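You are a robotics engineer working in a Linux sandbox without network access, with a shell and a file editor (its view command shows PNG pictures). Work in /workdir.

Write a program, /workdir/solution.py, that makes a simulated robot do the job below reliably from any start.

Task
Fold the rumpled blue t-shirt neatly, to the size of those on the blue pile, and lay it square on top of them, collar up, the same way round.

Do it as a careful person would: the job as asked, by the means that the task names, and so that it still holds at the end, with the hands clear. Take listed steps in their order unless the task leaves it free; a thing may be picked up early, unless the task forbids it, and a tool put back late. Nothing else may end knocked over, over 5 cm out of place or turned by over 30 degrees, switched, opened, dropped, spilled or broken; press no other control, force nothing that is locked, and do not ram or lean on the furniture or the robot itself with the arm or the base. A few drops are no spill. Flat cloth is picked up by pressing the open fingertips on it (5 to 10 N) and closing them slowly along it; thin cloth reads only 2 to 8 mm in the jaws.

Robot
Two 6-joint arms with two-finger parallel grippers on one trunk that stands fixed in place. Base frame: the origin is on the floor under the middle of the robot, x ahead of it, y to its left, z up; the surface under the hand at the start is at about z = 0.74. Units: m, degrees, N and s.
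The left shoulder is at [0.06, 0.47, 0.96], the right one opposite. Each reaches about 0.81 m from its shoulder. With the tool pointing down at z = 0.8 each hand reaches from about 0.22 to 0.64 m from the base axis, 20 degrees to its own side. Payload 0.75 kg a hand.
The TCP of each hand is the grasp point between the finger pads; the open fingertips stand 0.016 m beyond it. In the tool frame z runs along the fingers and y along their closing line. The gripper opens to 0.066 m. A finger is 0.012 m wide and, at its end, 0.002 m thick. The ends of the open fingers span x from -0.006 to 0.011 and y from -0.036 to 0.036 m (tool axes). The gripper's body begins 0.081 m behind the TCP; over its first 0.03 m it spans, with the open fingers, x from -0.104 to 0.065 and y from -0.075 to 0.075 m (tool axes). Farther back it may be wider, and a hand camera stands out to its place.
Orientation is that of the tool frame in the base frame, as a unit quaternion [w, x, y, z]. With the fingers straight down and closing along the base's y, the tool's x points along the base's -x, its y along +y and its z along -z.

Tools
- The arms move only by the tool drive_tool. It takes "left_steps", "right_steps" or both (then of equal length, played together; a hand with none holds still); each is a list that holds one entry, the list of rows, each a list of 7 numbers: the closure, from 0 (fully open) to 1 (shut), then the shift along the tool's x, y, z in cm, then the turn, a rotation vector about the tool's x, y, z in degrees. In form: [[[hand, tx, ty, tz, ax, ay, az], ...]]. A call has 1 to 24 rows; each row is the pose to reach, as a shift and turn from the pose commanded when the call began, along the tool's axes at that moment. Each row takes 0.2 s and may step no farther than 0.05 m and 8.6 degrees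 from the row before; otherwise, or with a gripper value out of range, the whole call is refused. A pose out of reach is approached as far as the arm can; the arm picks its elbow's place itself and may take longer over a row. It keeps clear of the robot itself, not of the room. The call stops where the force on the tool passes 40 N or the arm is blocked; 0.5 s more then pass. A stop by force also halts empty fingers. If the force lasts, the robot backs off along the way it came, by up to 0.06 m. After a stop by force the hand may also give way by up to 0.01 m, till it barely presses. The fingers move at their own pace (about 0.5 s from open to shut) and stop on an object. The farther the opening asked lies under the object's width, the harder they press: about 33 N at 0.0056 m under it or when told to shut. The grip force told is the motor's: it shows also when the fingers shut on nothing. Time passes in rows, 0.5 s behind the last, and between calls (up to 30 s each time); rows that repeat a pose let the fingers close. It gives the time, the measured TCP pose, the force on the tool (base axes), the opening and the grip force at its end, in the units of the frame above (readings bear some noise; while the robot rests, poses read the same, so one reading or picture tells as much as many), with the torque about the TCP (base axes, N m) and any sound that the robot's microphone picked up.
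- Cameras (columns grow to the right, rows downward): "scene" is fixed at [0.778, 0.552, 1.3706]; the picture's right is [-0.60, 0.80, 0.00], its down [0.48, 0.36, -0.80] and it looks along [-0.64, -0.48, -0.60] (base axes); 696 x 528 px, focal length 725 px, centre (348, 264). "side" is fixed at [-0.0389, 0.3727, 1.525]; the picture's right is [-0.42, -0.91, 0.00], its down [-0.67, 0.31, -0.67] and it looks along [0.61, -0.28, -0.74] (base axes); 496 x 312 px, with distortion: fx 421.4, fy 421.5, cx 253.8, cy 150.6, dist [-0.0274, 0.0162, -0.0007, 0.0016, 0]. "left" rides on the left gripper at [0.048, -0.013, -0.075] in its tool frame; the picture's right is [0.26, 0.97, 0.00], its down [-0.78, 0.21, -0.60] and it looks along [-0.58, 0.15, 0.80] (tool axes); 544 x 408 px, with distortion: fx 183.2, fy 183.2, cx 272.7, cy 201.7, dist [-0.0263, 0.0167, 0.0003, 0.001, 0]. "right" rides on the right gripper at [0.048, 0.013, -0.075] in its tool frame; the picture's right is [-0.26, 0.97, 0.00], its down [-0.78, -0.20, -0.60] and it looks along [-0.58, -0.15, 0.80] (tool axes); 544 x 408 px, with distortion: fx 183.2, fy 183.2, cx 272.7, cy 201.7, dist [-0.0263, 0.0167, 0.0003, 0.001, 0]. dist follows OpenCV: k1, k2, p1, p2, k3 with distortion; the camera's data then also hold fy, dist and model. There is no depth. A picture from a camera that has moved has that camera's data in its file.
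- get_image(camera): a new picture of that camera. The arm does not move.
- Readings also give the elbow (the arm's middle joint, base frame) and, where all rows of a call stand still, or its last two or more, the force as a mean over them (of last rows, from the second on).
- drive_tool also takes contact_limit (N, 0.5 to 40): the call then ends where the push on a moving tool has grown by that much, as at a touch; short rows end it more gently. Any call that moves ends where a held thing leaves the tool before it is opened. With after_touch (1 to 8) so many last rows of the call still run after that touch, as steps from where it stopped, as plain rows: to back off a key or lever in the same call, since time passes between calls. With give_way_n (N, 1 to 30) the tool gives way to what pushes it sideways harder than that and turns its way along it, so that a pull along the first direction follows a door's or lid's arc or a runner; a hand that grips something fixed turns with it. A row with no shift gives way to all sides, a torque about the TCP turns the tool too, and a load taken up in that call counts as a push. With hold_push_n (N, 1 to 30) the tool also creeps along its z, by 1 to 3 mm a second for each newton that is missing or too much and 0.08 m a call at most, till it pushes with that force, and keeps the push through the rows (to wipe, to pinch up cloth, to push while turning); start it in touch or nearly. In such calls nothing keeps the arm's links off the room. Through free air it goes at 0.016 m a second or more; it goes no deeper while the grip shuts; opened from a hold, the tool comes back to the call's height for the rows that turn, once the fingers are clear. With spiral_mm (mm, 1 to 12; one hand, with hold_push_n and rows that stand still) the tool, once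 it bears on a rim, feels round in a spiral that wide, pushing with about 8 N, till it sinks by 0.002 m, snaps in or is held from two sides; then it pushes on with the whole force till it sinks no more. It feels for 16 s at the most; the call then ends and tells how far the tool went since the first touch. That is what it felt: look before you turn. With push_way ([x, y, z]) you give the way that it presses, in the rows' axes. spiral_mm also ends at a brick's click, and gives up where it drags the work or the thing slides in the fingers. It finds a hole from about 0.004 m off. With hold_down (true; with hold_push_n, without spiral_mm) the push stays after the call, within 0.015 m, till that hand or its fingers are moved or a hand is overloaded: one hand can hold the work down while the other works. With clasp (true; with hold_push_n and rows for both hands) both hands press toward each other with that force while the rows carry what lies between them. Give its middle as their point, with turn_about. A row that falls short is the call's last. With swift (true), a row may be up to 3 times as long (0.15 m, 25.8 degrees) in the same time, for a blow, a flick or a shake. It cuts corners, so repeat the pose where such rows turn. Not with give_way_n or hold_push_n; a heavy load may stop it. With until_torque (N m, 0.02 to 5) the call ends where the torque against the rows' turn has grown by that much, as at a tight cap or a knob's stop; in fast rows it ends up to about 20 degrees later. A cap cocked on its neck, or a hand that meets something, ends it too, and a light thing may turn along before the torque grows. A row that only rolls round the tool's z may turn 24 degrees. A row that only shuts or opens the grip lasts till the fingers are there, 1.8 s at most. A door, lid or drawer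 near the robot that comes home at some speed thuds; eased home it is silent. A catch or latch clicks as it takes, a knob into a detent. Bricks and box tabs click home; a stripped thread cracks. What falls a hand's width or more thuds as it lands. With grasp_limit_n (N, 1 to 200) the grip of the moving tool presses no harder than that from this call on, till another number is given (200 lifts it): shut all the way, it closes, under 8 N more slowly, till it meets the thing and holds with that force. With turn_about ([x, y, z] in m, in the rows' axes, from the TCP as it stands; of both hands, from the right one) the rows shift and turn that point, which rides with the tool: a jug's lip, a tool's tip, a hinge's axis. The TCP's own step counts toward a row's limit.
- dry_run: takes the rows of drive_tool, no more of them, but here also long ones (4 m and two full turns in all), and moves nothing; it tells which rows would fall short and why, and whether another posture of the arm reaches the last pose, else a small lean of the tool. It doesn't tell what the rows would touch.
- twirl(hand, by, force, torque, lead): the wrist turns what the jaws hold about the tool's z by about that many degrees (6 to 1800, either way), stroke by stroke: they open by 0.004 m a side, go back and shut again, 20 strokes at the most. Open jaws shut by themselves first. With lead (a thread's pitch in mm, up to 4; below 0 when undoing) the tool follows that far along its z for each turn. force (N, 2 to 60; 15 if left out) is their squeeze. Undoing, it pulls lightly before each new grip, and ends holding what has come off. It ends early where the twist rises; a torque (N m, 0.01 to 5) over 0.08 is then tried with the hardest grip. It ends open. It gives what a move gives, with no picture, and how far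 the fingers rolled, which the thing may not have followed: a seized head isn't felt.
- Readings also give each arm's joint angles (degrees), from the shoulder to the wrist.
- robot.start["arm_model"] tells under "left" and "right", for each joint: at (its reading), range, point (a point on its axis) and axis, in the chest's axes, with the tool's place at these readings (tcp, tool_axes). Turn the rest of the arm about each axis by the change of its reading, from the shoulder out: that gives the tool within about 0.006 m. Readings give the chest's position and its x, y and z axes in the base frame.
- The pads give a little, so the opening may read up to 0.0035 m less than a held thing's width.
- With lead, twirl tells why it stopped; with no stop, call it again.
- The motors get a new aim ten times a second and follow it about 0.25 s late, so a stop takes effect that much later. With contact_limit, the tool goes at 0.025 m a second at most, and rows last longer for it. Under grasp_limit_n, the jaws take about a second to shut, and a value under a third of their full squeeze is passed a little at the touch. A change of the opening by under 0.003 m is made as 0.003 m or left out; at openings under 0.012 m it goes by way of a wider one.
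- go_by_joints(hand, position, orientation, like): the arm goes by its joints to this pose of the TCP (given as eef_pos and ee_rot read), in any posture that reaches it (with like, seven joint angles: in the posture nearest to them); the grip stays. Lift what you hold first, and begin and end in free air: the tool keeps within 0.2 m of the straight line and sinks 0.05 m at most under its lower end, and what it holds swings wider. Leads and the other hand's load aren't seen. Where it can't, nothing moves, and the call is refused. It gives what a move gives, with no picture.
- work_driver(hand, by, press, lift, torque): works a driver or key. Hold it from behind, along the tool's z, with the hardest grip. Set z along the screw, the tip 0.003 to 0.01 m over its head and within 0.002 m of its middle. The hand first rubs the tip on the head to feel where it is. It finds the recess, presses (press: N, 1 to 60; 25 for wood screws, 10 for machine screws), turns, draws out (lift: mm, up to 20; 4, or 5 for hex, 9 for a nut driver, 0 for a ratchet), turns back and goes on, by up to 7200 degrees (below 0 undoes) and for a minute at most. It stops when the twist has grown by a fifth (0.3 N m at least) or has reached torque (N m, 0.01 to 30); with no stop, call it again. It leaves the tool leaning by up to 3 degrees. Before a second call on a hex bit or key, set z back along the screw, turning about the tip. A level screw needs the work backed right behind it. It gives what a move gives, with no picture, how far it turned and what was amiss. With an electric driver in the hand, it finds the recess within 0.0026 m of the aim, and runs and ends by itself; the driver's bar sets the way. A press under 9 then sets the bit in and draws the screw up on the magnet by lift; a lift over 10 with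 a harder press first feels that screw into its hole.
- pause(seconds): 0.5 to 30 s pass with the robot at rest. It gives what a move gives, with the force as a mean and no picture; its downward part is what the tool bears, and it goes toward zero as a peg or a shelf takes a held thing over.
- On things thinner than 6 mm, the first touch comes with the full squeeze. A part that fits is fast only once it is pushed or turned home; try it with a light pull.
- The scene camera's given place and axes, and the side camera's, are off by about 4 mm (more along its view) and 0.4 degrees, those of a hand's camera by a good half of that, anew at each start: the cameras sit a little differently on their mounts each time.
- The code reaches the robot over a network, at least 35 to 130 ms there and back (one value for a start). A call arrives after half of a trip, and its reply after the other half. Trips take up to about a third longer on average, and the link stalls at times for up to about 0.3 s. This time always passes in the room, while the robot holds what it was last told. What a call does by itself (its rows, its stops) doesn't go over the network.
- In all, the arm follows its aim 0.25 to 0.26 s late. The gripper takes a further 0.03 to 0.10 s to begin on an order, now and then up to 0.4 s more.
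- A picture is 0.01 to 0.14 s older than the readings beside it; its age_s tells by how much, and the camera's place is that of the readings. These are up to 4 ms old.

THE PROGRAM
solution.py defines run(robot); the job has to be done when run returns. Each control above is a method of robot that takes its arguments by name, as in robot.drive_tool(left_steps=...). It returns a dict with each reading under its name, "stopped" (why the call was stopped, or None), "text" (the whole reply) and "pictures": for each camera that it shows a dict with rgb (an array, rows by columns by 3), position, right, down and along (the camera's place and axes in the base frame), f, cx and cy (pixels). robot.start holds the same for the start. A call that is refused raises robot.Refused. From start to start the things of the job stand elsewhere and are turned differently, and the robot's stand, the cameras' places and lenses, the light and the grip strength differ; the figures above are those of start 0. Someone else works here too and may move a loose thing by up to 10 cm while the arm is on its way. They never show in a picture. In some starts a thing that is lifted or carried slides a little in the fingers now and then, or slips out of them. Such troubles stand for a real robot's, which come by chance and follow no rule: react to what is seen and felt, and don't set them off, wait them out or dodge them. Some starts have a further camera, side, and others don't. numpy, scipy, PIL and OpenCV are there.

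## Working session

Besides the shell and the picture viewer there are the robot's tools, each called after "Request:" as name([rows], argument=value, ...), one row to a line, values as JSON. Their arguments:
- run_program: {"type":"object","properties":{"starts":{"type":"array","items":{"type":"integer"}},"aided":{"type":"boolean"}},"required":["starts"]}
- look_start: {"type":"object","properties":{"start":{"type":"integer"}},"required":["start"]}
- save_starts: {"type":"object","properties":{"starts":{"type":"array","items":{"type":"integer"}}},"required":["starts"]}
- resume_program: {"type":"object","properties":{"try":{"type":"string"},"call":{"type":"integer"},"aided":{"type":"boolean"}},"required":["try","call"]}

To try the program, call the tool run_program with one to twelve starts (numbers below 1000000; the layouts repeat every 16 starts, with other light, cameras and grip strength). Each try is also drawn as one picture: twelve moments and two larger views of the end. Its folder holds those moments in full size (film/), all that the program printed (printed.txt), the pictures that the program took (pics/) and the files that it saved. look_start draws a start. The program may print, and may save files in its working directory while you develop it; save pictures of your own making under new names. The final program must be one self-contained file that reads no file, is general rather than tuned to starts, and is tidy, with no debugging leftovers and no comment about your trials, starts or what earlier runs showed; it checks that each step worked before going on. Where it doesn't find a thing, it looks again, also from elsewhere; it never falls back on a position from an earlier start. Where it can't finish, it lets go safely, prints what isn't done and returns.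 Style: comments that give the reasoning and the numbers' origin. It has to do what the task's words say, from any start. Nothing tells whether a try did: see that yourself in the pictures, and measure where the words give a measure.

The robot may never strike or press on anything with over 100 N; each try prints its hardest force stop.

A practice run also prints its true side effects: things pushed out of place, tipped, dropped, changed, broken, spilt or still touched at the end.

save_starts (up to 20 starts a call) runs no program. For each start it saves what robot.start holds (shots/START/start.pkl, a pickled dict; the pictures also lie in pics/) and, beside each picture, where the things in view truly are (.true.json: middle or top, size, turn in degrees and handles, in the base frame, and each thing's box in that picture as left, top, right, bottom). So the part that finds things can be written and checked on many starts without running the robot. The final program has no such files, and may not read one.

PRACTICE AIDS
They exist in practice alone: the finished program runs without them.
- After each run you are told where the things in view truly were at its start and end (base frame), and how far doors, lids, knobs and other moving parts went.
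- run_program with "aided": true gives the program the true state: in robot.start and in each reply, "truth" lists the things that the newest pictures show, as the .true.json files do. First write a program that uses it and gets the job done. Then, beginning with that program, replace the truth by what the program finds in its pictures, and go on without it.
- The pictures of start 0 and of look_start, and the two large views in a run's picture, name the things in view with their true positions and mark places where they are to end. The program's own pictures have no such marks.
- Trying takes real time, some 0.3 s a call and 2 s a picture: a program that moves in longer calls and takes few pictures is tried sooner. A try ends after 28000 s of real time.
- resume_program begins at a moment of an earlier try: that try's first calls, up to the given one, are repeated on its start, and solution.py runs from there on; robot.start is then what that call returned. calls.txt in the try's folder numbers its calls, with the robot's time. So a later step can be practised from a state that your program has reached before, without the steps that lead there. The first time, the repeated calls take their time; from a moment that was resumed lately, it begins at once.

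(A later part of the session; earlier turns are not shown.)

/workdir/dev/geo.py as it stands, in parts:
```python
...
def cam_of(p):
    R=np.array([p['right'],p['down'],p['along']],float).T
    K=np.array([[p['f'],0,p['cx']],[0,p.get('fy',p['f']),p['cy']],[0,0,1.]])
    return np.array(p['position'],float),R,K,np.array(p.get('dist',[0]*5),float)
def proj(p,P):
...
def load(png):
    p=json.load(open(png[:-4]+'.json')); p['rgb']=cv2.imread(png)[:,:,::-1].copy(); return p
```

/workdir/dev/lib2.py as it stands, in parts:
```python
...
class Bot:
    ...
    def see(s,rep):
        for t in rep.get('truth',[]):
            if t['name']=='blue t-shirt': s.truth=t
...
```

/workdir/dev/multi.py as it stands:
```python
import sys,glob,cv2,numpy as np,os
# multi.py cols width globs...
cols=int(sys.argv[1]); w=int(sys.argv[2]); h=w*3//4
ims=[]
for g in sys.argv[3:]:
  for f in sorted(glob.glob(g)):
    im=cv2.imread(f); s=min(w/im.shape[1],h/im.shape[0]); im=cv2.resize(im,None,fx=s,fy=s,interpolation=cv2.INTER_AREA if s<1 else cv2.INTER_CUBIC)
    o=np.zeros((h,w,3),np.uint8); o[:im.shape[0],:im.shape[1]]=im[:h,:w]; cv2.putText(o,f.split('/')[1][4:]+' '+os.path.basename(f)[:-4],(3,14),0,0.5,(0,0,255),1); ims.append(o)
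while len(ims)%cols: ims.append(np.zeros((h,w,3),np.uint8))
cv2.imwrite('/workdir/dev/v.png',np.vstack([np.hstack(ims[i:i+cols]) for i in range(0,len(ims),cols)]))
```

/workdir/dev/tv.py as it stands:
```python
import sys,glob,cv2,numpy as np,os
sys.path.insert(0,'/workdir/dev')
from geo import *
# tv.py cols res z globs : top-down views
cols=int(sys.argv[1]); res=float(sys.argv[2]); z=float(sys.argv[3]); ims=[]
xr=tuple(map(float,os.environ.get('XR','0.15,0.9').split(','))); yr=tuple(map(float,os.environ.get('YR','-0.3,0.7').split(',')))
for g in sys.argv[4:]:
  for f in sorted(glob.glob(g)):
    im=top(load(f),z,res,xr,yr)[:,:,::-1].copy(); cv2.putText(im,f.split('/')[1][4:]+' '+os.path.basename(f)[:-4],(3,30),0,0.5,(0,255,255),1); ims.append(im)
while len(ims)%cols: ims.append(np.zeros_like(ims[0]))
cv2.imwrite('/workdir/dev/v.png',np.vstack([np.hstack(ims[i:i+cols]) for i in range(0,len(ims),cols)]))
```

```bash
cd /workdir; ls runs/005_start4/film; python dev/multi.py 3 640 'runs/005_start4/pics/04[0-9]_right.png' 'runs/005_start4/pics/05[0-9]_s*.png' 'runs/005_start4/pics/03[0-9]_s*.png' 'runs/005_start4/pics/03[0-9]_right.png'
```

```text
00_0s.png
01_6s.png
02_15s.png
03_16s.png
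04_21s.png
05_21s.png
06_29s.png
07_36s.png
08_41s.png
09_47s.png
10_51s.png
11_51s.png
```

View /workdir/dev/v.png

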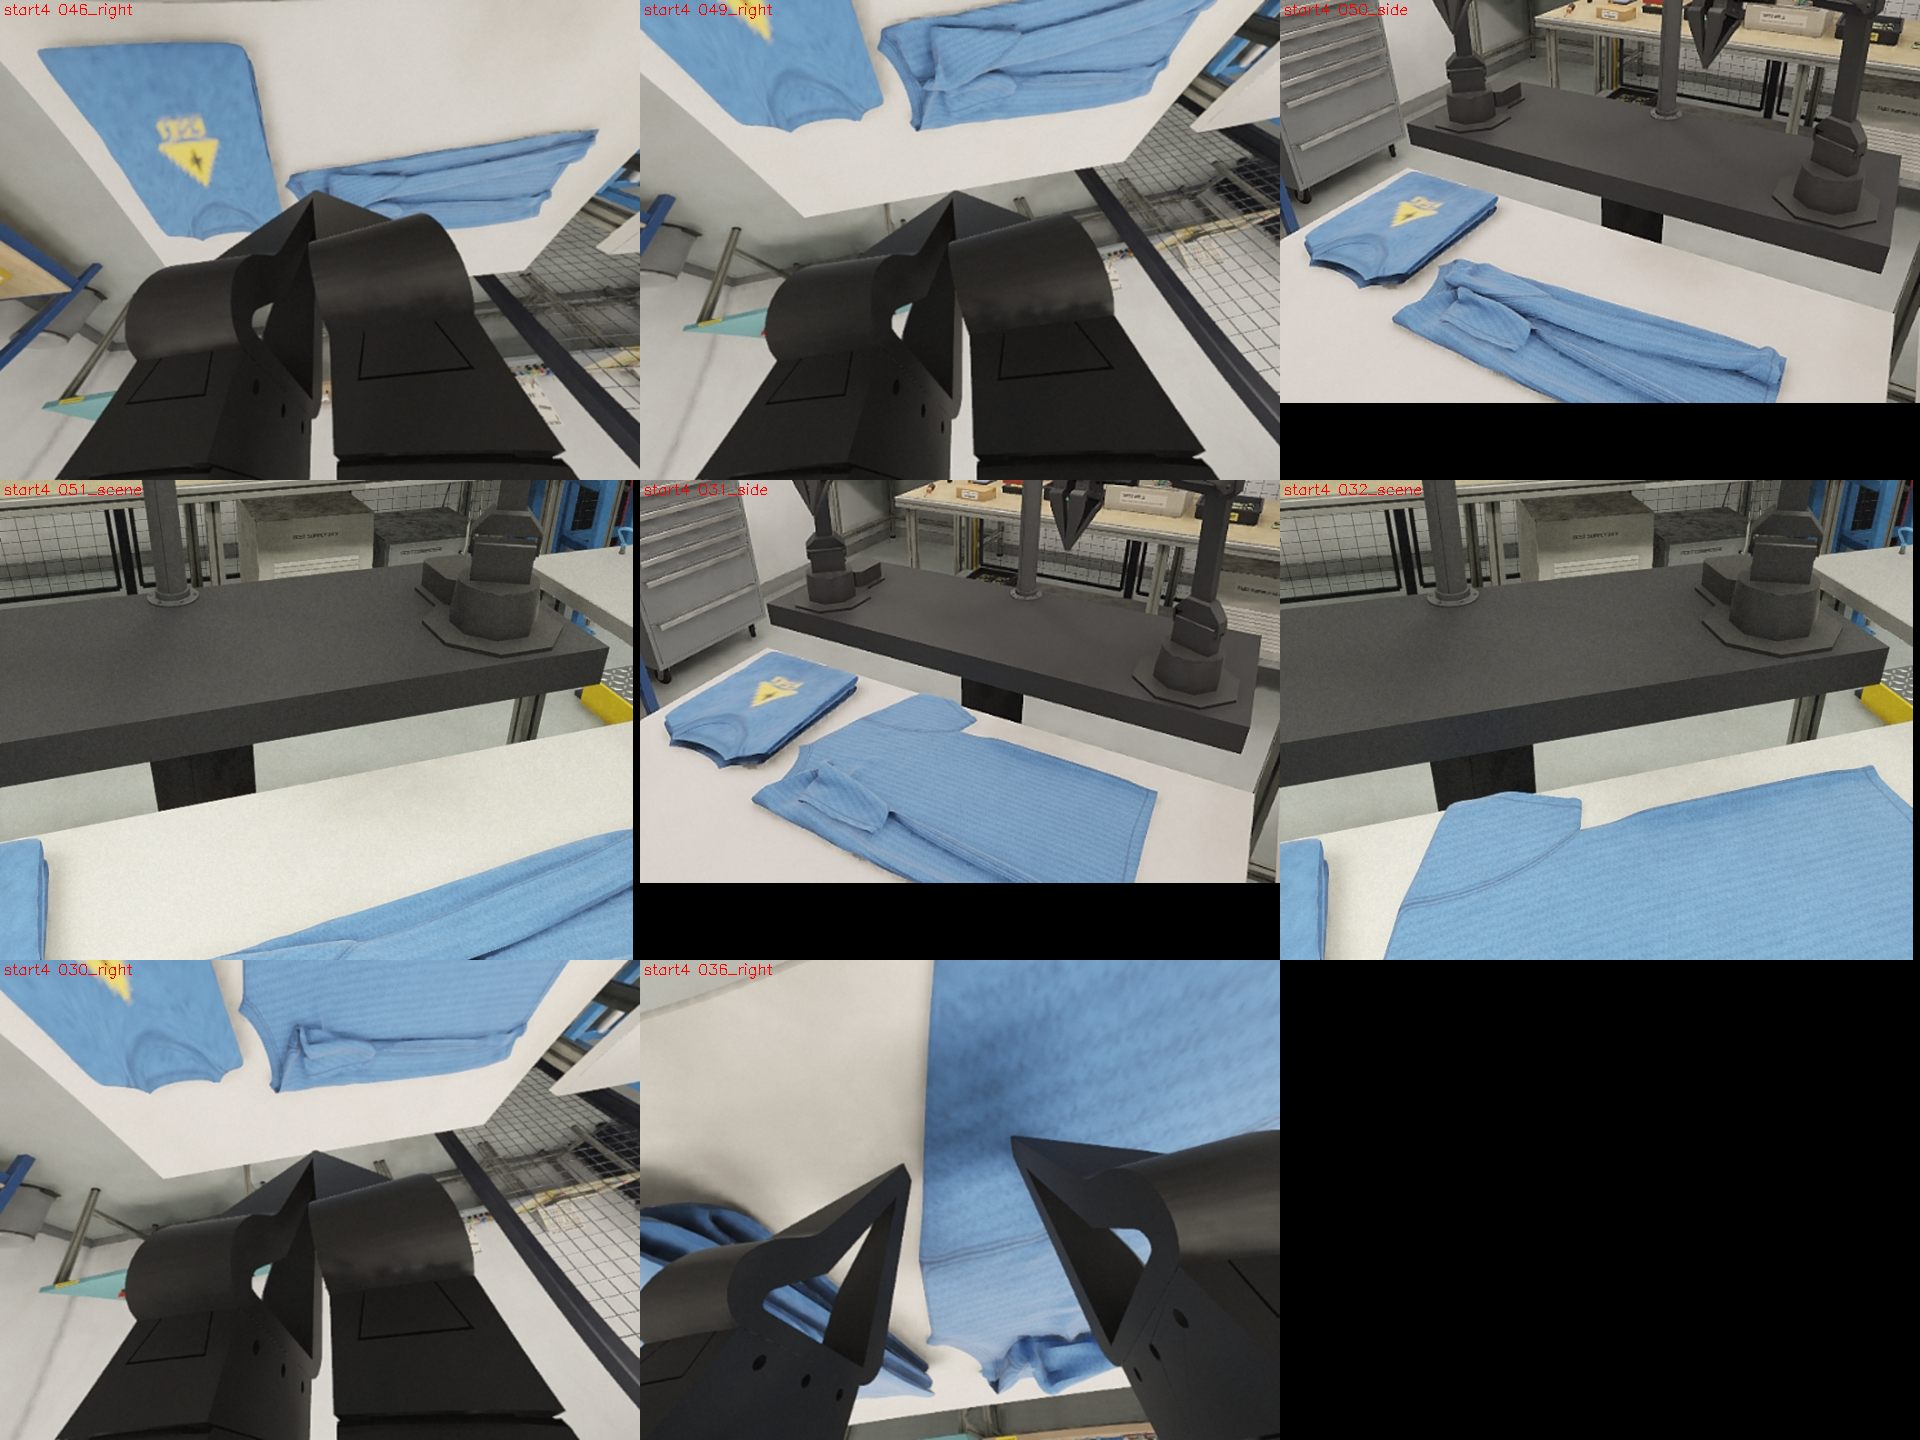

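```bash
cd /workdir; XR=0.18,0.76 YR=-0.25,0.58 python dev/tv.py 2 0.0009 0.747 'runs/005_start4/pics/031_side.png' 'runs/005_start4/pics/050_side.png' 'runs/005_start9/pics/032_side.png' 'runs/005_start9/pics/051_side.png'
```

```text
(no output)
```

View /workdir/dev/v.png

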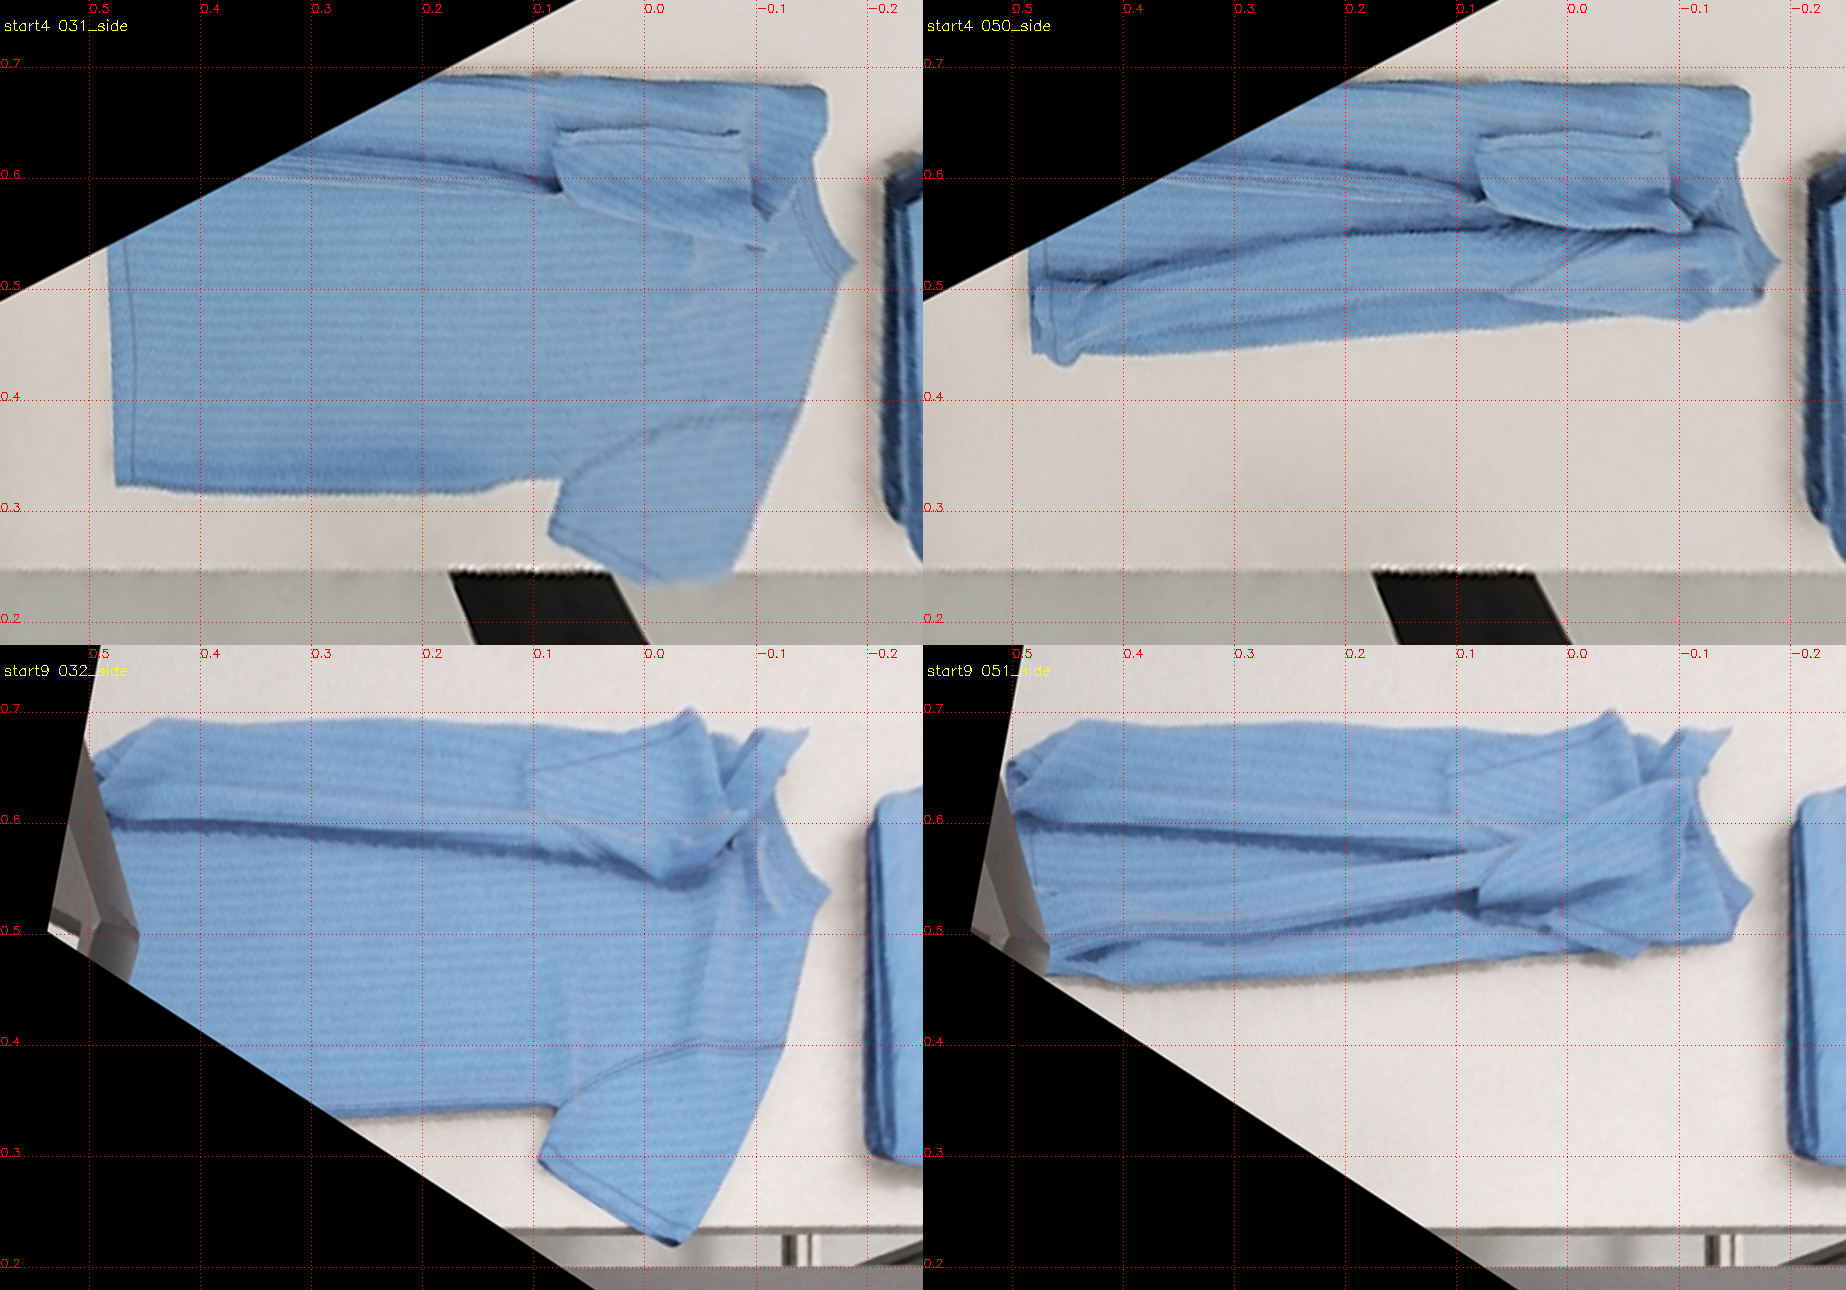

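```bash
cd /workdir; cat > dev/see.py <<'E'
import numpy as np, cv2
from scipy import ndimage
from scipy.optimize import least_squares
from scipy.spatial.transform import Rotation

TABLE_Z = 0.74
CELL = 0.002
GRID_X = np.arange(0.10, 1.00, CELL)
GRID_Y = np.arange(-0.64, 0.80, CELL)


def turn(rotvec_deg):
    return Rotation.from_rotvec(np.radians(rotvec_deg)).as_matrix()


class View:
    """One picture with its camera, sorted into blue, yellow and hidden pixels."""

    def __init__(self, picture, pivot=None):
        self.rgb = cv2.GaussianBlur(picture['rgb'].astype(np.float32), (0, 0), 0.8) + 1
        self.place = np.array(picture['position'], float)
        self.axes = np.array([picture['right'], picture['down'], picture['along']], float).T
        self.lens = np.array([[picture['f'], 0, picture['cx']],
                              [0, picture.get('fy', picture['f']), picture['cy']], [0, 0, 1]], float)
        self.dist = np.array(picture.get('dist', [0] * 5), float)
        self.pivot = self.place if pivot is None else np.array(pivot, float)
        self.on_hand = pivot is not None
        self.error = np.zeros(3)
        self.sort_pixels()

    def pose(self, error=None):
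        fix = turn(self.error if error is None else error)
        return self.pivot + fix @ (self.place - self.pivot), fix @ self.axes

    def rays(self, pixels):
        flat = cv2.undistortPoints(np.array(pixels, np.float64).reshape(-1, 1, 2), self.lens, self.dist)[:, 0]
        return np.c_[flat, np.ones(len(flat))]

    def on_plane(self, rays, z, error=None):
        place, axes = self.pose(error)
        way = rays @ axes.T
        return place[:2] + way[:, :2] * ((z - place[2]) / np.minimum(way[:, 2], -1e-3))[:, None]

    def project(self, points):
        place, axes = self.pose()
        q = (np.asarray(points, float) - place) @ axes
        x, y = (q[..., i] / np.maximum(q[..., 2], 1e-6) for i in (0, 1))
        r2 = np.minimum(x * x + y * y, 5)
        k1, k2, p1, p2, k3 = self.dist
        k = 1 + r2 * (k1 + r2 * (k2 + r2 * k3))
        u = (x * k + 2 * p1 * x * y + p2 * (r2 + 2 * x * x)) * self.lens[0, 0] + self.lens[0, 2]
        v = (y * k + p1 * (r2 + 2 * y * y) + 2 * p2 * x * y) * self.lens[1, 1] + self.lens[1, 2]
        return np.where((r2 < 5)[..., None], np.stack([u, v], -1), -99).astype(np.float32)

    def sample(self, image, points):
        pixels = self.project(points)
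        return cv2.remap(image.astype(np.float32), pixels[..., 0], pixels[..., 1], cv2.INTER_LINEAR)

    def sort_pixels(self):
        x, y = np.meshgrid(np.arange(0.3, 0.85, 0.01), np.arange(-0.45, 0.55, 0.01))
        seen = self.sample(self.rgb, np.stack([x, y, np.full_like(x, TABLE_Z)], -1)).reshape(-1, 3)
        seen = seen[seen.min(1) > 0.5]
        seen = seen if len(seen) else self.rgb.reshape(-1, 3)
        level = seen.min(1)
        self.white = np.median(seen[level >= 0.85 * np.percentile(level, 95)], 0)
        red, green, blue = np.moveaxis(self.rgb / self.white, -1, 0)
        self.light = (red + green + blue) / 3
        self.blueness = (blue - red) / (blue + red)
        self.yellow = ((red - blue) / (red + blue) > 0.15) & (green > 0.6)
        self.hidden = np.zeros(red.shape, bool)
        if self.on_hand:
            dark = (blue < 0.42) & ((self.blueness < 0.22) | (blue < 0.2))
            dark = ndimage.binary_opening(dark, np.ones((5, 5)))
            u, v = np.meshgrid(np.arange(red.shape[1]), np.arange(red.shape[0]))
            side = np.abs(u - self.lens[0, 2]) / self.lens[0, 0]
            down = (v - self.lens[1, 2]) / self.lens[1, 1]
            dark &= down > np.maximum(-0.32 + 0.2 * side, 2.0 * (side - 0.95))
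            self.hidden = ndimage.binary_dilation(np.maximum.accumulate(dark, 0), iterations=4)
        self.cloth = ((self.blueness > 0.15) | self.yellow) & ~self.hidden

    def table_edges(self):
        """Rays to the pixels on each straight table edge: {(axis, outward sign): rays}."""
        level = np.log(cv2.GaussianBlur(self.light, (0, 0), 1.0))
        du, dv = (cv2.Sobel(level, cv2.CV_32F, *d) / 8 for d in ((1, 0), (0, 1)))
        slope = np.hypot(du, dv)
        taken = ndimage.binary_dilation(self.cloth, iterations=4) | self.hidden
        plain = (np.abs(self.blueness) < 0.08) & (self.light > 0.6) & ~taken
        limit = max(0.008, 3.5 * np.median(slope[plain & (self.light > 0.85)]))
        labels, _ = ndimage.label(ndimage.binary_opening(plain & (slope < limit), np.ones((3, 3))))
        x, y = np.meshgrid(np.arange(0.38, 0.8, 0.01), np.arange(-0.4, 0.5, 0.01))
        u, v = self.project(np.stack([x, y, np.full_like(x, TABLE_Z)], -1)).reshape(-1, 2).astype(int).T
        inside = (u >= 0) & (v >= 0) & (u < level.shape[1]) & (v < level.shape[0])
        votes = np.bincount(labels[v[inside], u[inside]], minlength=1)
        top = np.isin(labels, [i for i in np.nonzero(votes >= 8)[0] if i])
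        v, u = np.nonzero((slope > limit) & ~taken & ndimage.binary_dilation(top, iterations=7))
        pixels = np.c_[u, v].astype(float)
        inward = np.c_[du[v, u], dv[v, u]] / slope[v, u][:, None]
        at = lambda image, step: ndimage.map_coordinates(image, (pixels + step * inward)[:, ::-1].T, order=1)
        ahead, here, behind = at(slope, 1), slope[v, u], at(slope, -1)
        keep = (here > ahead) & (here >= behind) & (np.maximum(at(top * 1.0, 5), at(top * 1.0, 8)) > 0.5)
        pixels = pixels + inward * (0.5 * (ahead - behind) / np.maximum(2 * here - ahead - behind, 1e-9))[:, None]
        pixels, inward = pixels[keep], inward[keep]
        if len(pixels) < 30:
            return {}
        rays = self.rays(pixels)
        spot = self.on_plane(rays, TABLE_Z)
        along = self.on_plane(self.rays(pixels + inward[:, ::-1] * [1, -1]), TABLE_Z) - spot
        normal = along[:, ::-1] * [1, -1] / (np.linalg.norm(along, axis=1)[:, None] + 1e-9)
        normal *= np.sign(np.sum(normal * (spot - self.on_plane(self.rays(pixels + inward), TABLE_Z)), 1))[:, None]
        edges, rng = {}, np.random.default_rng(0)
        for axis, sign, low, high in ((0, -1, 0.1, 0.42), (0, 1, 0.72, 1.3), (1, -1, -0.95, -0.35), (1, 1, 0.45, 1.0)):
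            chosen = (sign * normal[:, axis] > 0.9) & (spot[:, axis] > low) & (spot[:, axis] < high)
            if chosen.sum() < 30:
                continue
            r = rays[chosen]
            lines = np.cross(*r[rng.integers(len(r), size=(2, 300))])
            lines /= np.linalg.norm(lines[:, :2], axis=1)[:, None] + 1e-12
            near = (np.abs(lines @ r.T) * self.lens[0, 0] < 0.8) & (np.abs(lines).sum(1) > 0.5)[:, None]
            best = near[np.argmax(near.sum(1))]
            if best.sum() >= 30:
                edges[axis, sign] = r[best]
        return edges


def calibrate(views, table):
    """Turns each view so that the table's edges come out square; refines `table` where it is empty."""
    edges = [view.table_edges() for view in views]
    sides = sorted({side for found in edges for side in found} - set(table))

    def misfit(values, index, side):
        view, rays = views[index], edges[index][side][::3]
        where = table[side] if side in table else values[3 * len(views) + sides.index(side)]
        place, axes = view.pose(values[3 * index:3 * index + 3])
        point = np.array([where, where, TABLE_Z]) - place
        line = np.cross(point, np.eye(3)[1 - side[0]]) @ axes
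        return rays @ line / np.linalg.norm(line[:2]) * view.lens[0, 0]

    pairs = [(i, side) for i, found in enumerate(edges) for side in found]
    values = np.r_[np.zeros(3 * len(views)),
                   [np.median(np.concatenate([v.on_plane(e[side], TABLE_Z)[:, side[0]]
                                              for v, e in zip(views, edges) if side in e])) for side in sides]]
    spread = np.repeat([3.0 if view.on_hand else 0.1 for view in views], 3)
    while True:
        fit = least_squares(lambda x: np.concatenate([x[:len(spread)] / spread] + [misfit(x, *p) for p in pairs]),
                            values, loss='soft_l1')
        rms = [np.sqrt(np.mean(misfit(fit.x, *p) ** 2)) for p in pairs]
        if not pairs or max(rms) < 3:
            break
        pairs.pop(int(np.argmax(rms)))
    for i, view in enumerate(views):
        view.error = fit.x[3 * i:3 * i + 3]
        view.edges = {side: (len(edges[i][side]), round(r, 1)) for (k, side), r in zip(pairs, rms) if k == i}
        view.all_edges = edges[i]
    table.update(zip(sides, fit.x[3 * len(views):]))


def mosaic(views, z, what='cloth'):
    x, y = np.meshgrid(GRID_X, GRID_Y, indexing='ij')
    points = np.stack([x, y, np.full_like(x, z)], -1)
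    total, weight = 0, 1e-9
    for view in views:
        way = points - view.pose()[0]
        valid = view.sample(~view.hidden, points) > 0.99
        w = valid * (way[..., 2] ** 2 / np.sum(way ** 2, -1)) ** 3 * np.clip(ndimage.distance_transform_edt(valid) / 10, 0, 1)
        image = view.sample(getattr(view, what), points)
        w = w[..., None] if image.ndim == 3 else w
        total, weight = total + w * image, weight + w
    return total / weight
E
cat > dev/ev.py <<'E'
import sys,glob,pickle,os,json,time
exec(open('/workdir/dev/see.py').read())
sys.path.insert(0,'/workdir/dev')
from geo import load
np.set_printoptions(precision=3,suppress=True,linewidth=200)
def looks(d):
    """groups of hand views taken at look poses"""
    lg=pickle.load(open(d+'/log.pkl','rb')); fs={c:sorted(glob.glob(f'{d}/pics/*_{c}.png'))[1:] for c in('left','right','side','scene')}
    out=[]; prev=None; cur=None
    for e in lg:
        if e[1].startswith('pic'):
            c=e[1][4:]; f=fs[c].pop(0)
            if cur is not None: cur.append((c,f,e[2]))
        elif e[1].startswith('look'):
            if cur is None: cur=[]; out.append(cur)
        else: cur=None
    return out
def views_of(g,fixed=False): return [View(load(f),r[c+'_eef_pos'] if c in('left','right') else None) for c,f,r in g if fixed or c in('left','right')]
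def show(m): return np.clip(m,0,255).astype(np.uint8)[::-1,::-1].copy()
def px(p): return (int(round((GRID_Y[-1]-p[1])/CELL)),int(round((GRID_X[-1]-p[0])/CELL)))
def sheet(ims,cols,f='/workdir/dev/v.png'):
    ims=list(ims)
    while len(ims)%cols: ims.append(np.zeros_like(ims[0]))
    cv2.imwrite(f,np.vstack([np.hstack(ims[i:i+cols]) for i in range(0,len(ims),cols)])[:,:,::-1])
if __name__=='__main__':
  ims=[]
  for s in (0,2,3,4,5,6,7,8,9,11,14,15):
    L=looks(f'/workdir/runs/005_start{s}'); table={}
    for k,g in enumerate(L):
        t0=time.time(); V=views_of(g); calibrate(V,table)
        if k==0: print(s,{k:round(float(v),3) for k,v in sorted(table.items())},round(time.time()-t0,1))
        print('    ',[np.round(v.error,1).tolist() for v in V],[[(str(a)+'+-'[b<0],n,float(r)) for (a,b),(n,r) in v.edges.items()] for v in V] if k==0 else '')
        if k==min(1,len(L)-1):
            im=show(mosaic(V,0.745,'rgb'))
            for t in g[0][2]['truth']:
                for q in t.get('own_corners',[])+([t['neck']] if 'neck' in t else []): cv2.circle(im,px(q),2,(255,0,0),-1)
            ims.append(im[30:420,40:680])
  sheet(ims,3)
E
python dev/ev.py
```

```text
Traceback (most recent call last):
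  File "/workdir/dev/ev.py", line 30, in <module>
    t0=time.time(); V=views_of(g); calibrate(V,table)
                      ~~~~~~~~^^^
  File "/workdir/dev/ev.py", line 18, in views_of
    def views_of(g,fixed=False): return [View(load(f),r[c+'_eef_pos'] if c in('left','right') else None) for c,f,r in g if fixed or c in('left','right')]
                                                      ~^^^^^^^^^^^^^^
KeyError: 'left_eef_pos'
```

View /workdir/dev/v.png

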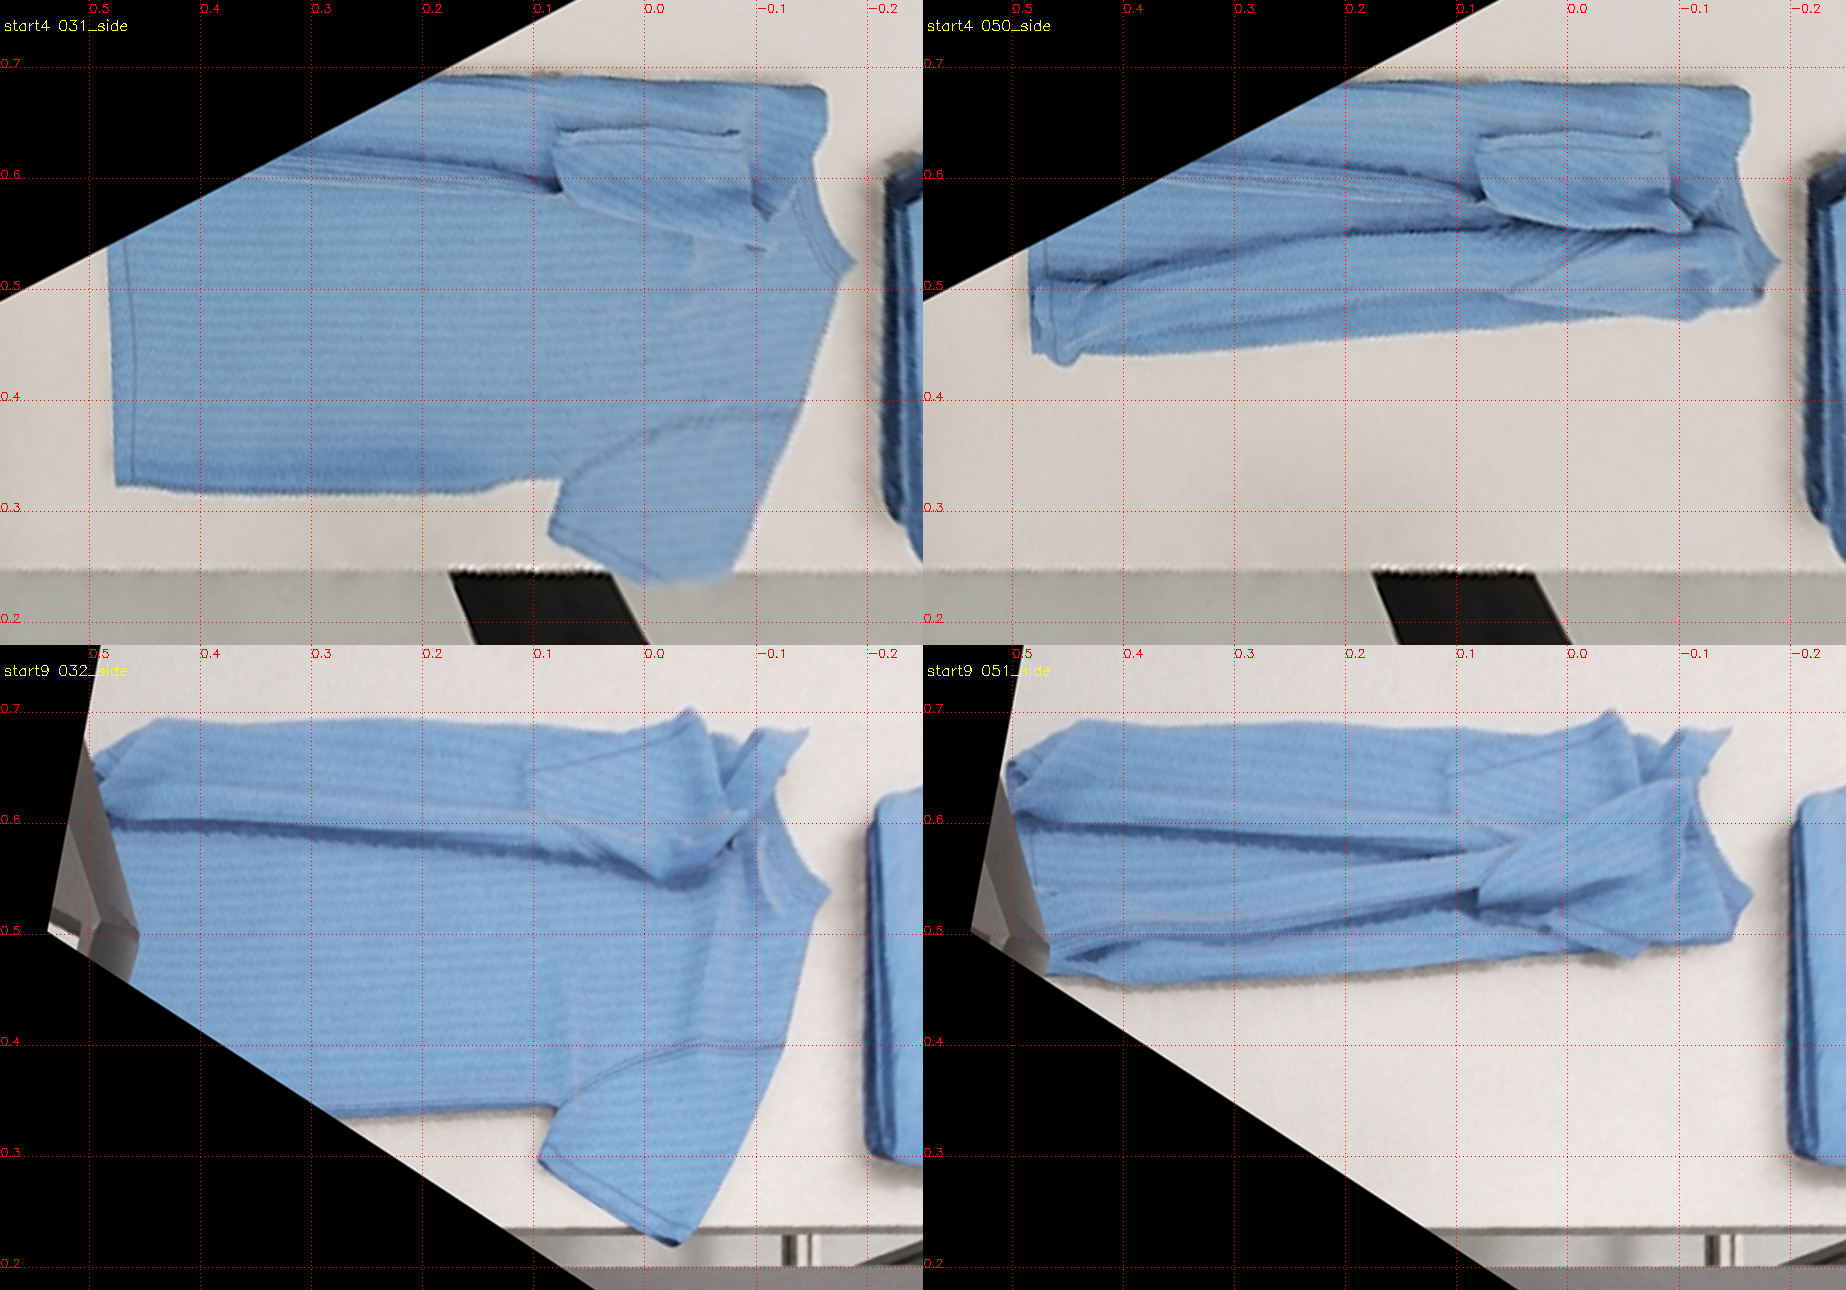

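```bash
cd /workdir; python - <<'E'
s=open('dev/ev.py').read()
s=s.replace("cur.append((c,f,e[2]))","cur.append((c,f,dict(prev,**e[2])))").replace("        else: cur=None\n","        else: cur=None\n        if 'left_eef_pos' in e[2]: prev=e[2]\n")
open('dev/ev.py','w').write(s)
E
python dev/ev.py
```

```text
0 {(0, -1): 0.243, (0, 1): 0.936, (1, -1): -0.5, (1, 1): 0.695} 0.3
     [[1.4, -0.2, -1.5], [-0.7, 2.3, 2.7], [1.6, 0.3, -0.8], [-1.3, 2.4, 2.9]] [[('0-', 334, 0.4), ('0+', 66, 0.2), ('1-', 66, 0.4), ('1+', 223, 0.2)], [('0-', 333, 0.4), ('1-', 272, 0.2), ('1+', 106, 0.4)], [('0+', 187, 0.2), ('1-', 88, 0.3), ('1+', 214, 0.3)], [('0+', 162, 0.2), ('1-', 266, 0.3), ('1+', 91, 0.6)]]
     [[1.5, -0.4, -1.7], [-0.6, 2.5, 2.6], [1.6, 0.2, -0.8], [-1.3, 2.4, 3.0]] 
2 {(0, -1): 0.243, (0, 1): 0.947, (1, -1): -0.512, (1, 1): 0.694} 0.4
     [[-2.4, -2.5, 0.1], [1.1, -0.6, 3.2], [-2.1, -3.0, -0.8], [-0.1, -1.5, 3.4]] [[('0-', 353, 0.4), ('0+', 74, 0.2), ('1-', 59, 0.4), ('1+', 267, 0.3)], [('0-', 262, 0.3), ('1-', 302, 0.1), ('1+', 120, 0.2)], [('0+', 246, 0.2), ('1-', 112, 0.2), ('1+', 217, 0.3)], [('0+', 222, 0.2), ('1-', 256, 0.1), ('1+', 104, 0.2)]]
     [[-2.3, -2.7, 0.1], [1.1, -0.6, 3.2], [-2.1, -3.0, -0.8], [-0.1, -1.5, 3.4]] 
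     [[-2.5, -2.5, 0.0], [1.0, -0.8, 3.2], [-2.1, -3.0, -0.8], [-0.2, -1.6, 3.4]] 
3 {(0, -1): 0.24, (0, 1): 0.942, (1, -1): -0.509, (1, 1): 0.693} 0.2
     [[1.9, -1.5, -0.9], [2.8, -1.3, -2.4], [1.9, -1.6, -0.5], [3.0, -1.9, -1.3]] [[('0-', 345, 0.4), ('0+', 66, 0.4), ('1-', 74, 0.5), ('1+', 221, 0.3)], [('0+', 42, 0.8), ('1-', 292, 0.2), ('1+', 98, 0.3)], [('0+', 172, 0.2), ('1-', 80, 0.1), ('1+', 220, 0.3)], [('0+', 248, 0.2), ('1-', 255, 0.2), ('1+', 102, 0.4)]]
     [[1.7, -1.3, -0.5], [2.5, -1.7, -1.7], [1.9, -1.6, -0.4], [3.1, -1.9, -1.3]] 
     [[1.9, -1.5, -0.8], [2.8, -1.3, -2.4], [1.9, -1.6, -0.4], [3.0, -1.9, -1.3]] 
4 {(0, -1): 0.24, (0, 1): 0.939, (1, -1): -0.552, (1, 1): 0.648} 0.2
     [[0.4, -0.3, -1.1], [3.1, -0.6, -2.4], [0.7, 0.1, -0.7], [3.2, -1.2, -1.1]] [[('0-', 411, 0.4), ('0+', 48, 0.3), ('1-', 39, 0.5), ('1+', 182, 0.3)], [('0-', 206, 0.5), ('1-', 249, 0.1), ('1+', 98, 0.3)], [('0+', 179, 0.2), ('1-', 86, 0.2), ('1+', 186, 0.4)], [('0+', 247, 0.2), ('1-', 218, 0.2), ('1+', 119, 0.2)]]
     [[0.2, 0.1, -0.7], [3.2, -0.6, -2.4], [0.6, 0.1, -0.7], [3.2, -1.2, -1.2]] 
     [[0.4, -0.3, -1.1], [3.2, -0.6, -2.3], [0.7, -0.0, -0.7], [3.3, -1.2, -1.1]] 
5 {(0, -1): 0.241, (0, 1): 0.938, (1, -1): -0.547, (1, 1): 0.647} 0.4
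     [[3.8, -1.7, 0.9], [2.2, -0.7, 1.3], [2.7, -1.1, 2.1], [1.4, -1.6, 2.3]] [[('0-', 340, 0.4), ('0+', 94, 0.3), ('1-', 37, 0.5), ('1+', 172, 0.3)], [('0-', 244, 0.3), ('1-', 270, 0.1), ('1+', 96, 0.4)], [('0+', 219, 0.2), ('1-', 50, 0.2), ('1+', 190, 0.4)], [('0+', 231, 0.3), ('1-', 237, 0.2), ('1+', 96, 0.2)]]
     [[3.8, -1.9, 1.0], [2.3, -0.6, 1.1], [2.7, -1.1, 2.2], [1.4, -1.6, 2.3]] 
     [[3.8, -1.7, 0.9], [2.2, -0.8, 1.4], [2.7, -1.2, 2.1], [1.4, -1.6, 2.3]] 
6 {(0, -1): 0.24, (0, 1): 0.936, (1, -1): -0.553, (1, 1): 0.647} 0.3
     [[0.4, -0.6, 1.9], [1.6, 3.2, 3.3], [-0.4, -0.3, 2.0], [0.3, 2.3, 4.5]] [[('0-', 360, 0.4), ('0+', 70, 0.2), ('1-', 42, 0.2), ('1+', 182, 0.2)], [('0-', 363, 0.5), ('1-', 275, 0.2), ('1+', 135, 0.4)], [('0+', 205, 0.2), ('1-', 61, 0.3), ('1+', 208, 0.3)], [('0+', 193, 0.2), ('1-', 212, 0.2), ('1+', 86, 0.6)]]
     [[0.4, -0.6, 1.9], [1.6, 3.2, 3.3], [-0.4, -0.4, 1.9], [0.4, 2.3, 4.4]] 
     [[0.4, -0.6, 1.8], [1.6, 3.1, 3.3], [-0.4, -0.4, 2.0], [0.3, 2.3, 4.4]] 
7 {(0, -1): 0.244, (0, 1): 0.939, (1, -1): -0.498, (1, 1): 0.696} 0.3
     [[0.8, -0.5, 3.4], [1.3, 3.3, -1.4], [-0.5, 0.3, 3.2], [1.5, 3.0, 0.1]] [[('0-', 310, 0.4), ('0+', 88, 0.3), ('1-', 60, 0.4), ('1+', 182, 0.4)], [('0-', 379, 0.4), ('0+', 44, 1.0), ('1-', 257, 0.3), ('1+', 103, 0.7)], [('0+', 198, 0.2), ('1-', 71, 0.2), ('1+', 238, 0.3)], [('0+', 172, 0.4), ('1-', 281, 0.3), ('1+', 90, 0.8)]]
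     [[0.6, -0.2, 3.2], [1.2, 3.1, -1.5], [-0.6, 0.8, 3.2], [1.4, 3.3, 0.1]] 
     [[0.7, -0.6, 3.1], [1.5, 3.1, -1.4], [-0.8, 0.2, 3.2], [1.5, 3.1, 0.1]] 
8 {(0, -1): 0.24, (0, 1): 0.938, (1, -1): -0.561, (1, 1): 0.639} 0.3
     [[4.6, -0.4, 1.2], [-3.1, -1.9, 2.0], [3.6, -0.1, 2.2], [-3.2, -1.3, 0.6]] [[('0-', 254, 0.4), ('0+', 122, 0.2), ('1-', 37, 0.4), ('1+', 164, 0.2)], [('0+', 41, 0.1), ('1-', 300, 0.1), ('1+', 100, 0.1)], [('0+', 220, 0.2), ('1-', 44, 0.3), ('1+', 200, 0.4)], [('0+', 248, 0.2), ('1-', 264, 0.1), ('1+', 101, 0.2)]]
     [[4.7, -0.5, 1.3], [-3.1, -1.8, 1.9], [3.6, -0.2, 2.3], [-3.2, -1.3, 0.6]] 
     [[4.7, -0.5, 1.1], [-3.1, -1.9, 1.9], [3.5, -0.1, 2.3], [-3.2, -1.3, 0.6]] 
9 {(0, -1): 0.241, (0, 1): 0.938, (1, -1): -0.555, (1, 1): 0.642} 0.3
     [[-1.5, -0.3, -0.4], [2.1, 0.6, -4.9], [-1.2, -0.2, -0.5], [3.3, 0.8, -3.4]] [[('0-', 337, 0.4), ('0+', 68, 0.3), ('1-', 40, 0.3), ('1+', 204, 0.2)], [('0-', 339, 0.4), ('0+', 39, 1.0), ('1-', 273, 0.2), ('1+', 110, 0.5)], [('0+', 176, 0.2), ('1-', 90, 0.1), ('1+', 205, 0.3)], [('0+', 240, 0.2), ('1-', 234, 0.2), ('1+', 131, 0.2)]]
     [[-1.5, -0.2, -0.1], [2.2, 0.6, -4.8], [-1.2, -0.2, -0.5], [3.3, 0.8, -3.4]] 
     [[-1.4, -0.3, -0.4], [2.2, 0.7, -4.8], [-1.2, -0.1, -0.5], [3.3, 0.9, -3.4]] 
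11 {(0, -1): 0.244, (0, 1): 0.94, (1, -1): -0.559, (1, 1): 0.638} 0.3
     [[5.8, -0.4, -0.6], [3.0, 2.8, -0.5], [5.0, 0.2, 1.1], [2.7, 2.0, 1.2]] [[('0-', 364, 0.4), ('0+', 118, 0.3), ('1+', 168, 0.3)], [('0-', 440, 0.4), ('1-', 243, 0.2), ('1+', 120, 0.4)], [('0+', 196, 0.1), ('1-', 45, 0.1), ('1+', 190, 0.2)], [('0+', 187, 0.2), ('1-', 215, 0.1), ('1+', 101, 0.4)]]
     [[5.8, -0.6, -0.6], [3.1, 2.7, -0.8], [5.0, 0.2, 1.1], [2.6, 2.0, 1.3]] 
     [[5.8, -0.4, -0.5], [3.0, 2.8, -0.5], [4.9, 0.1, 1.2], [2.7, 2.1, 1.2]] 
14 {(0, -1): 0.286, (0, 1): 0.982, (1, -1): -0.558, (1, 1): 0.637} 0.3
     [[-3.7, 0.3, -3.6], [-1.3, -1.4, -1.4], [-1.8, -0.0, -4.2], [-0.9, -0.9, -1.7]] [[('0-', 441, 0.3), ('0+', 33, 0.5), ('1-', 32, 0.3), ('1+', 186, 0.5)], [('0-', 528, 0.3), ('1-', 274, 0.3), ('1+', 101, 0.4)], [('0+', 157, 0.2), ('1-', 79, 0.3), ('1+', 212, 0.3)], [('0+', 184, 0.3), ('1-', 254, 0.2), ('1+', 120, 0.3)]]
     [[-3.8, 0.4, -3.5], [-1.4, -1.4, -1.4], [-1.8, -0.0, -4.2], [-0.8, -0.8, -1.8]] 
     [[-3.7, 0.3, -3.6], [-1.4, -1.5, -1.3], [-1.8, 0.0, -4.2], [-0.9, -0.8, -1.8]] 
15 {(0, -1): 0.242, (0, 1): 0.934, (1, -1): -0.507, (1, 1): 0.685} 0.3
     [[-1.2, 3.3, -2.9], [0.6, 1.5, 0.3], [-0.2, 3.8, -2.6], [0.5, 1.6, 0.9]] [[('0-', 406, 0.4), ('0+', 32, 0.2), ('1-', 54, 0.3), ('1+', 190, 0.3)], [('0-', 319, 0.4), ('0+', 36, 1.2), ('1-', 288, 0.3), ('1+', 101, 0.4)], [('0+', 89, 0.2), ('1-', 103, 0.4), ('1+', 218, 0.4)], [('0+', 195, 0.3), ('1-', 283, 0.2), ('1+', 86, 0.3)]]
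     [[-1.4, 3.4, -2.9], [0.6, 1.4, 0.0], [-0.2, 3.9, -2.7], [0.5, 1.6, 0.9]] 
     [[-1.3, 3.2, -3.0], [0.5, 1.5, 0.3], [-0.2, 3.9, -2.6], [0.4, 1.6, 1.0]] 
```

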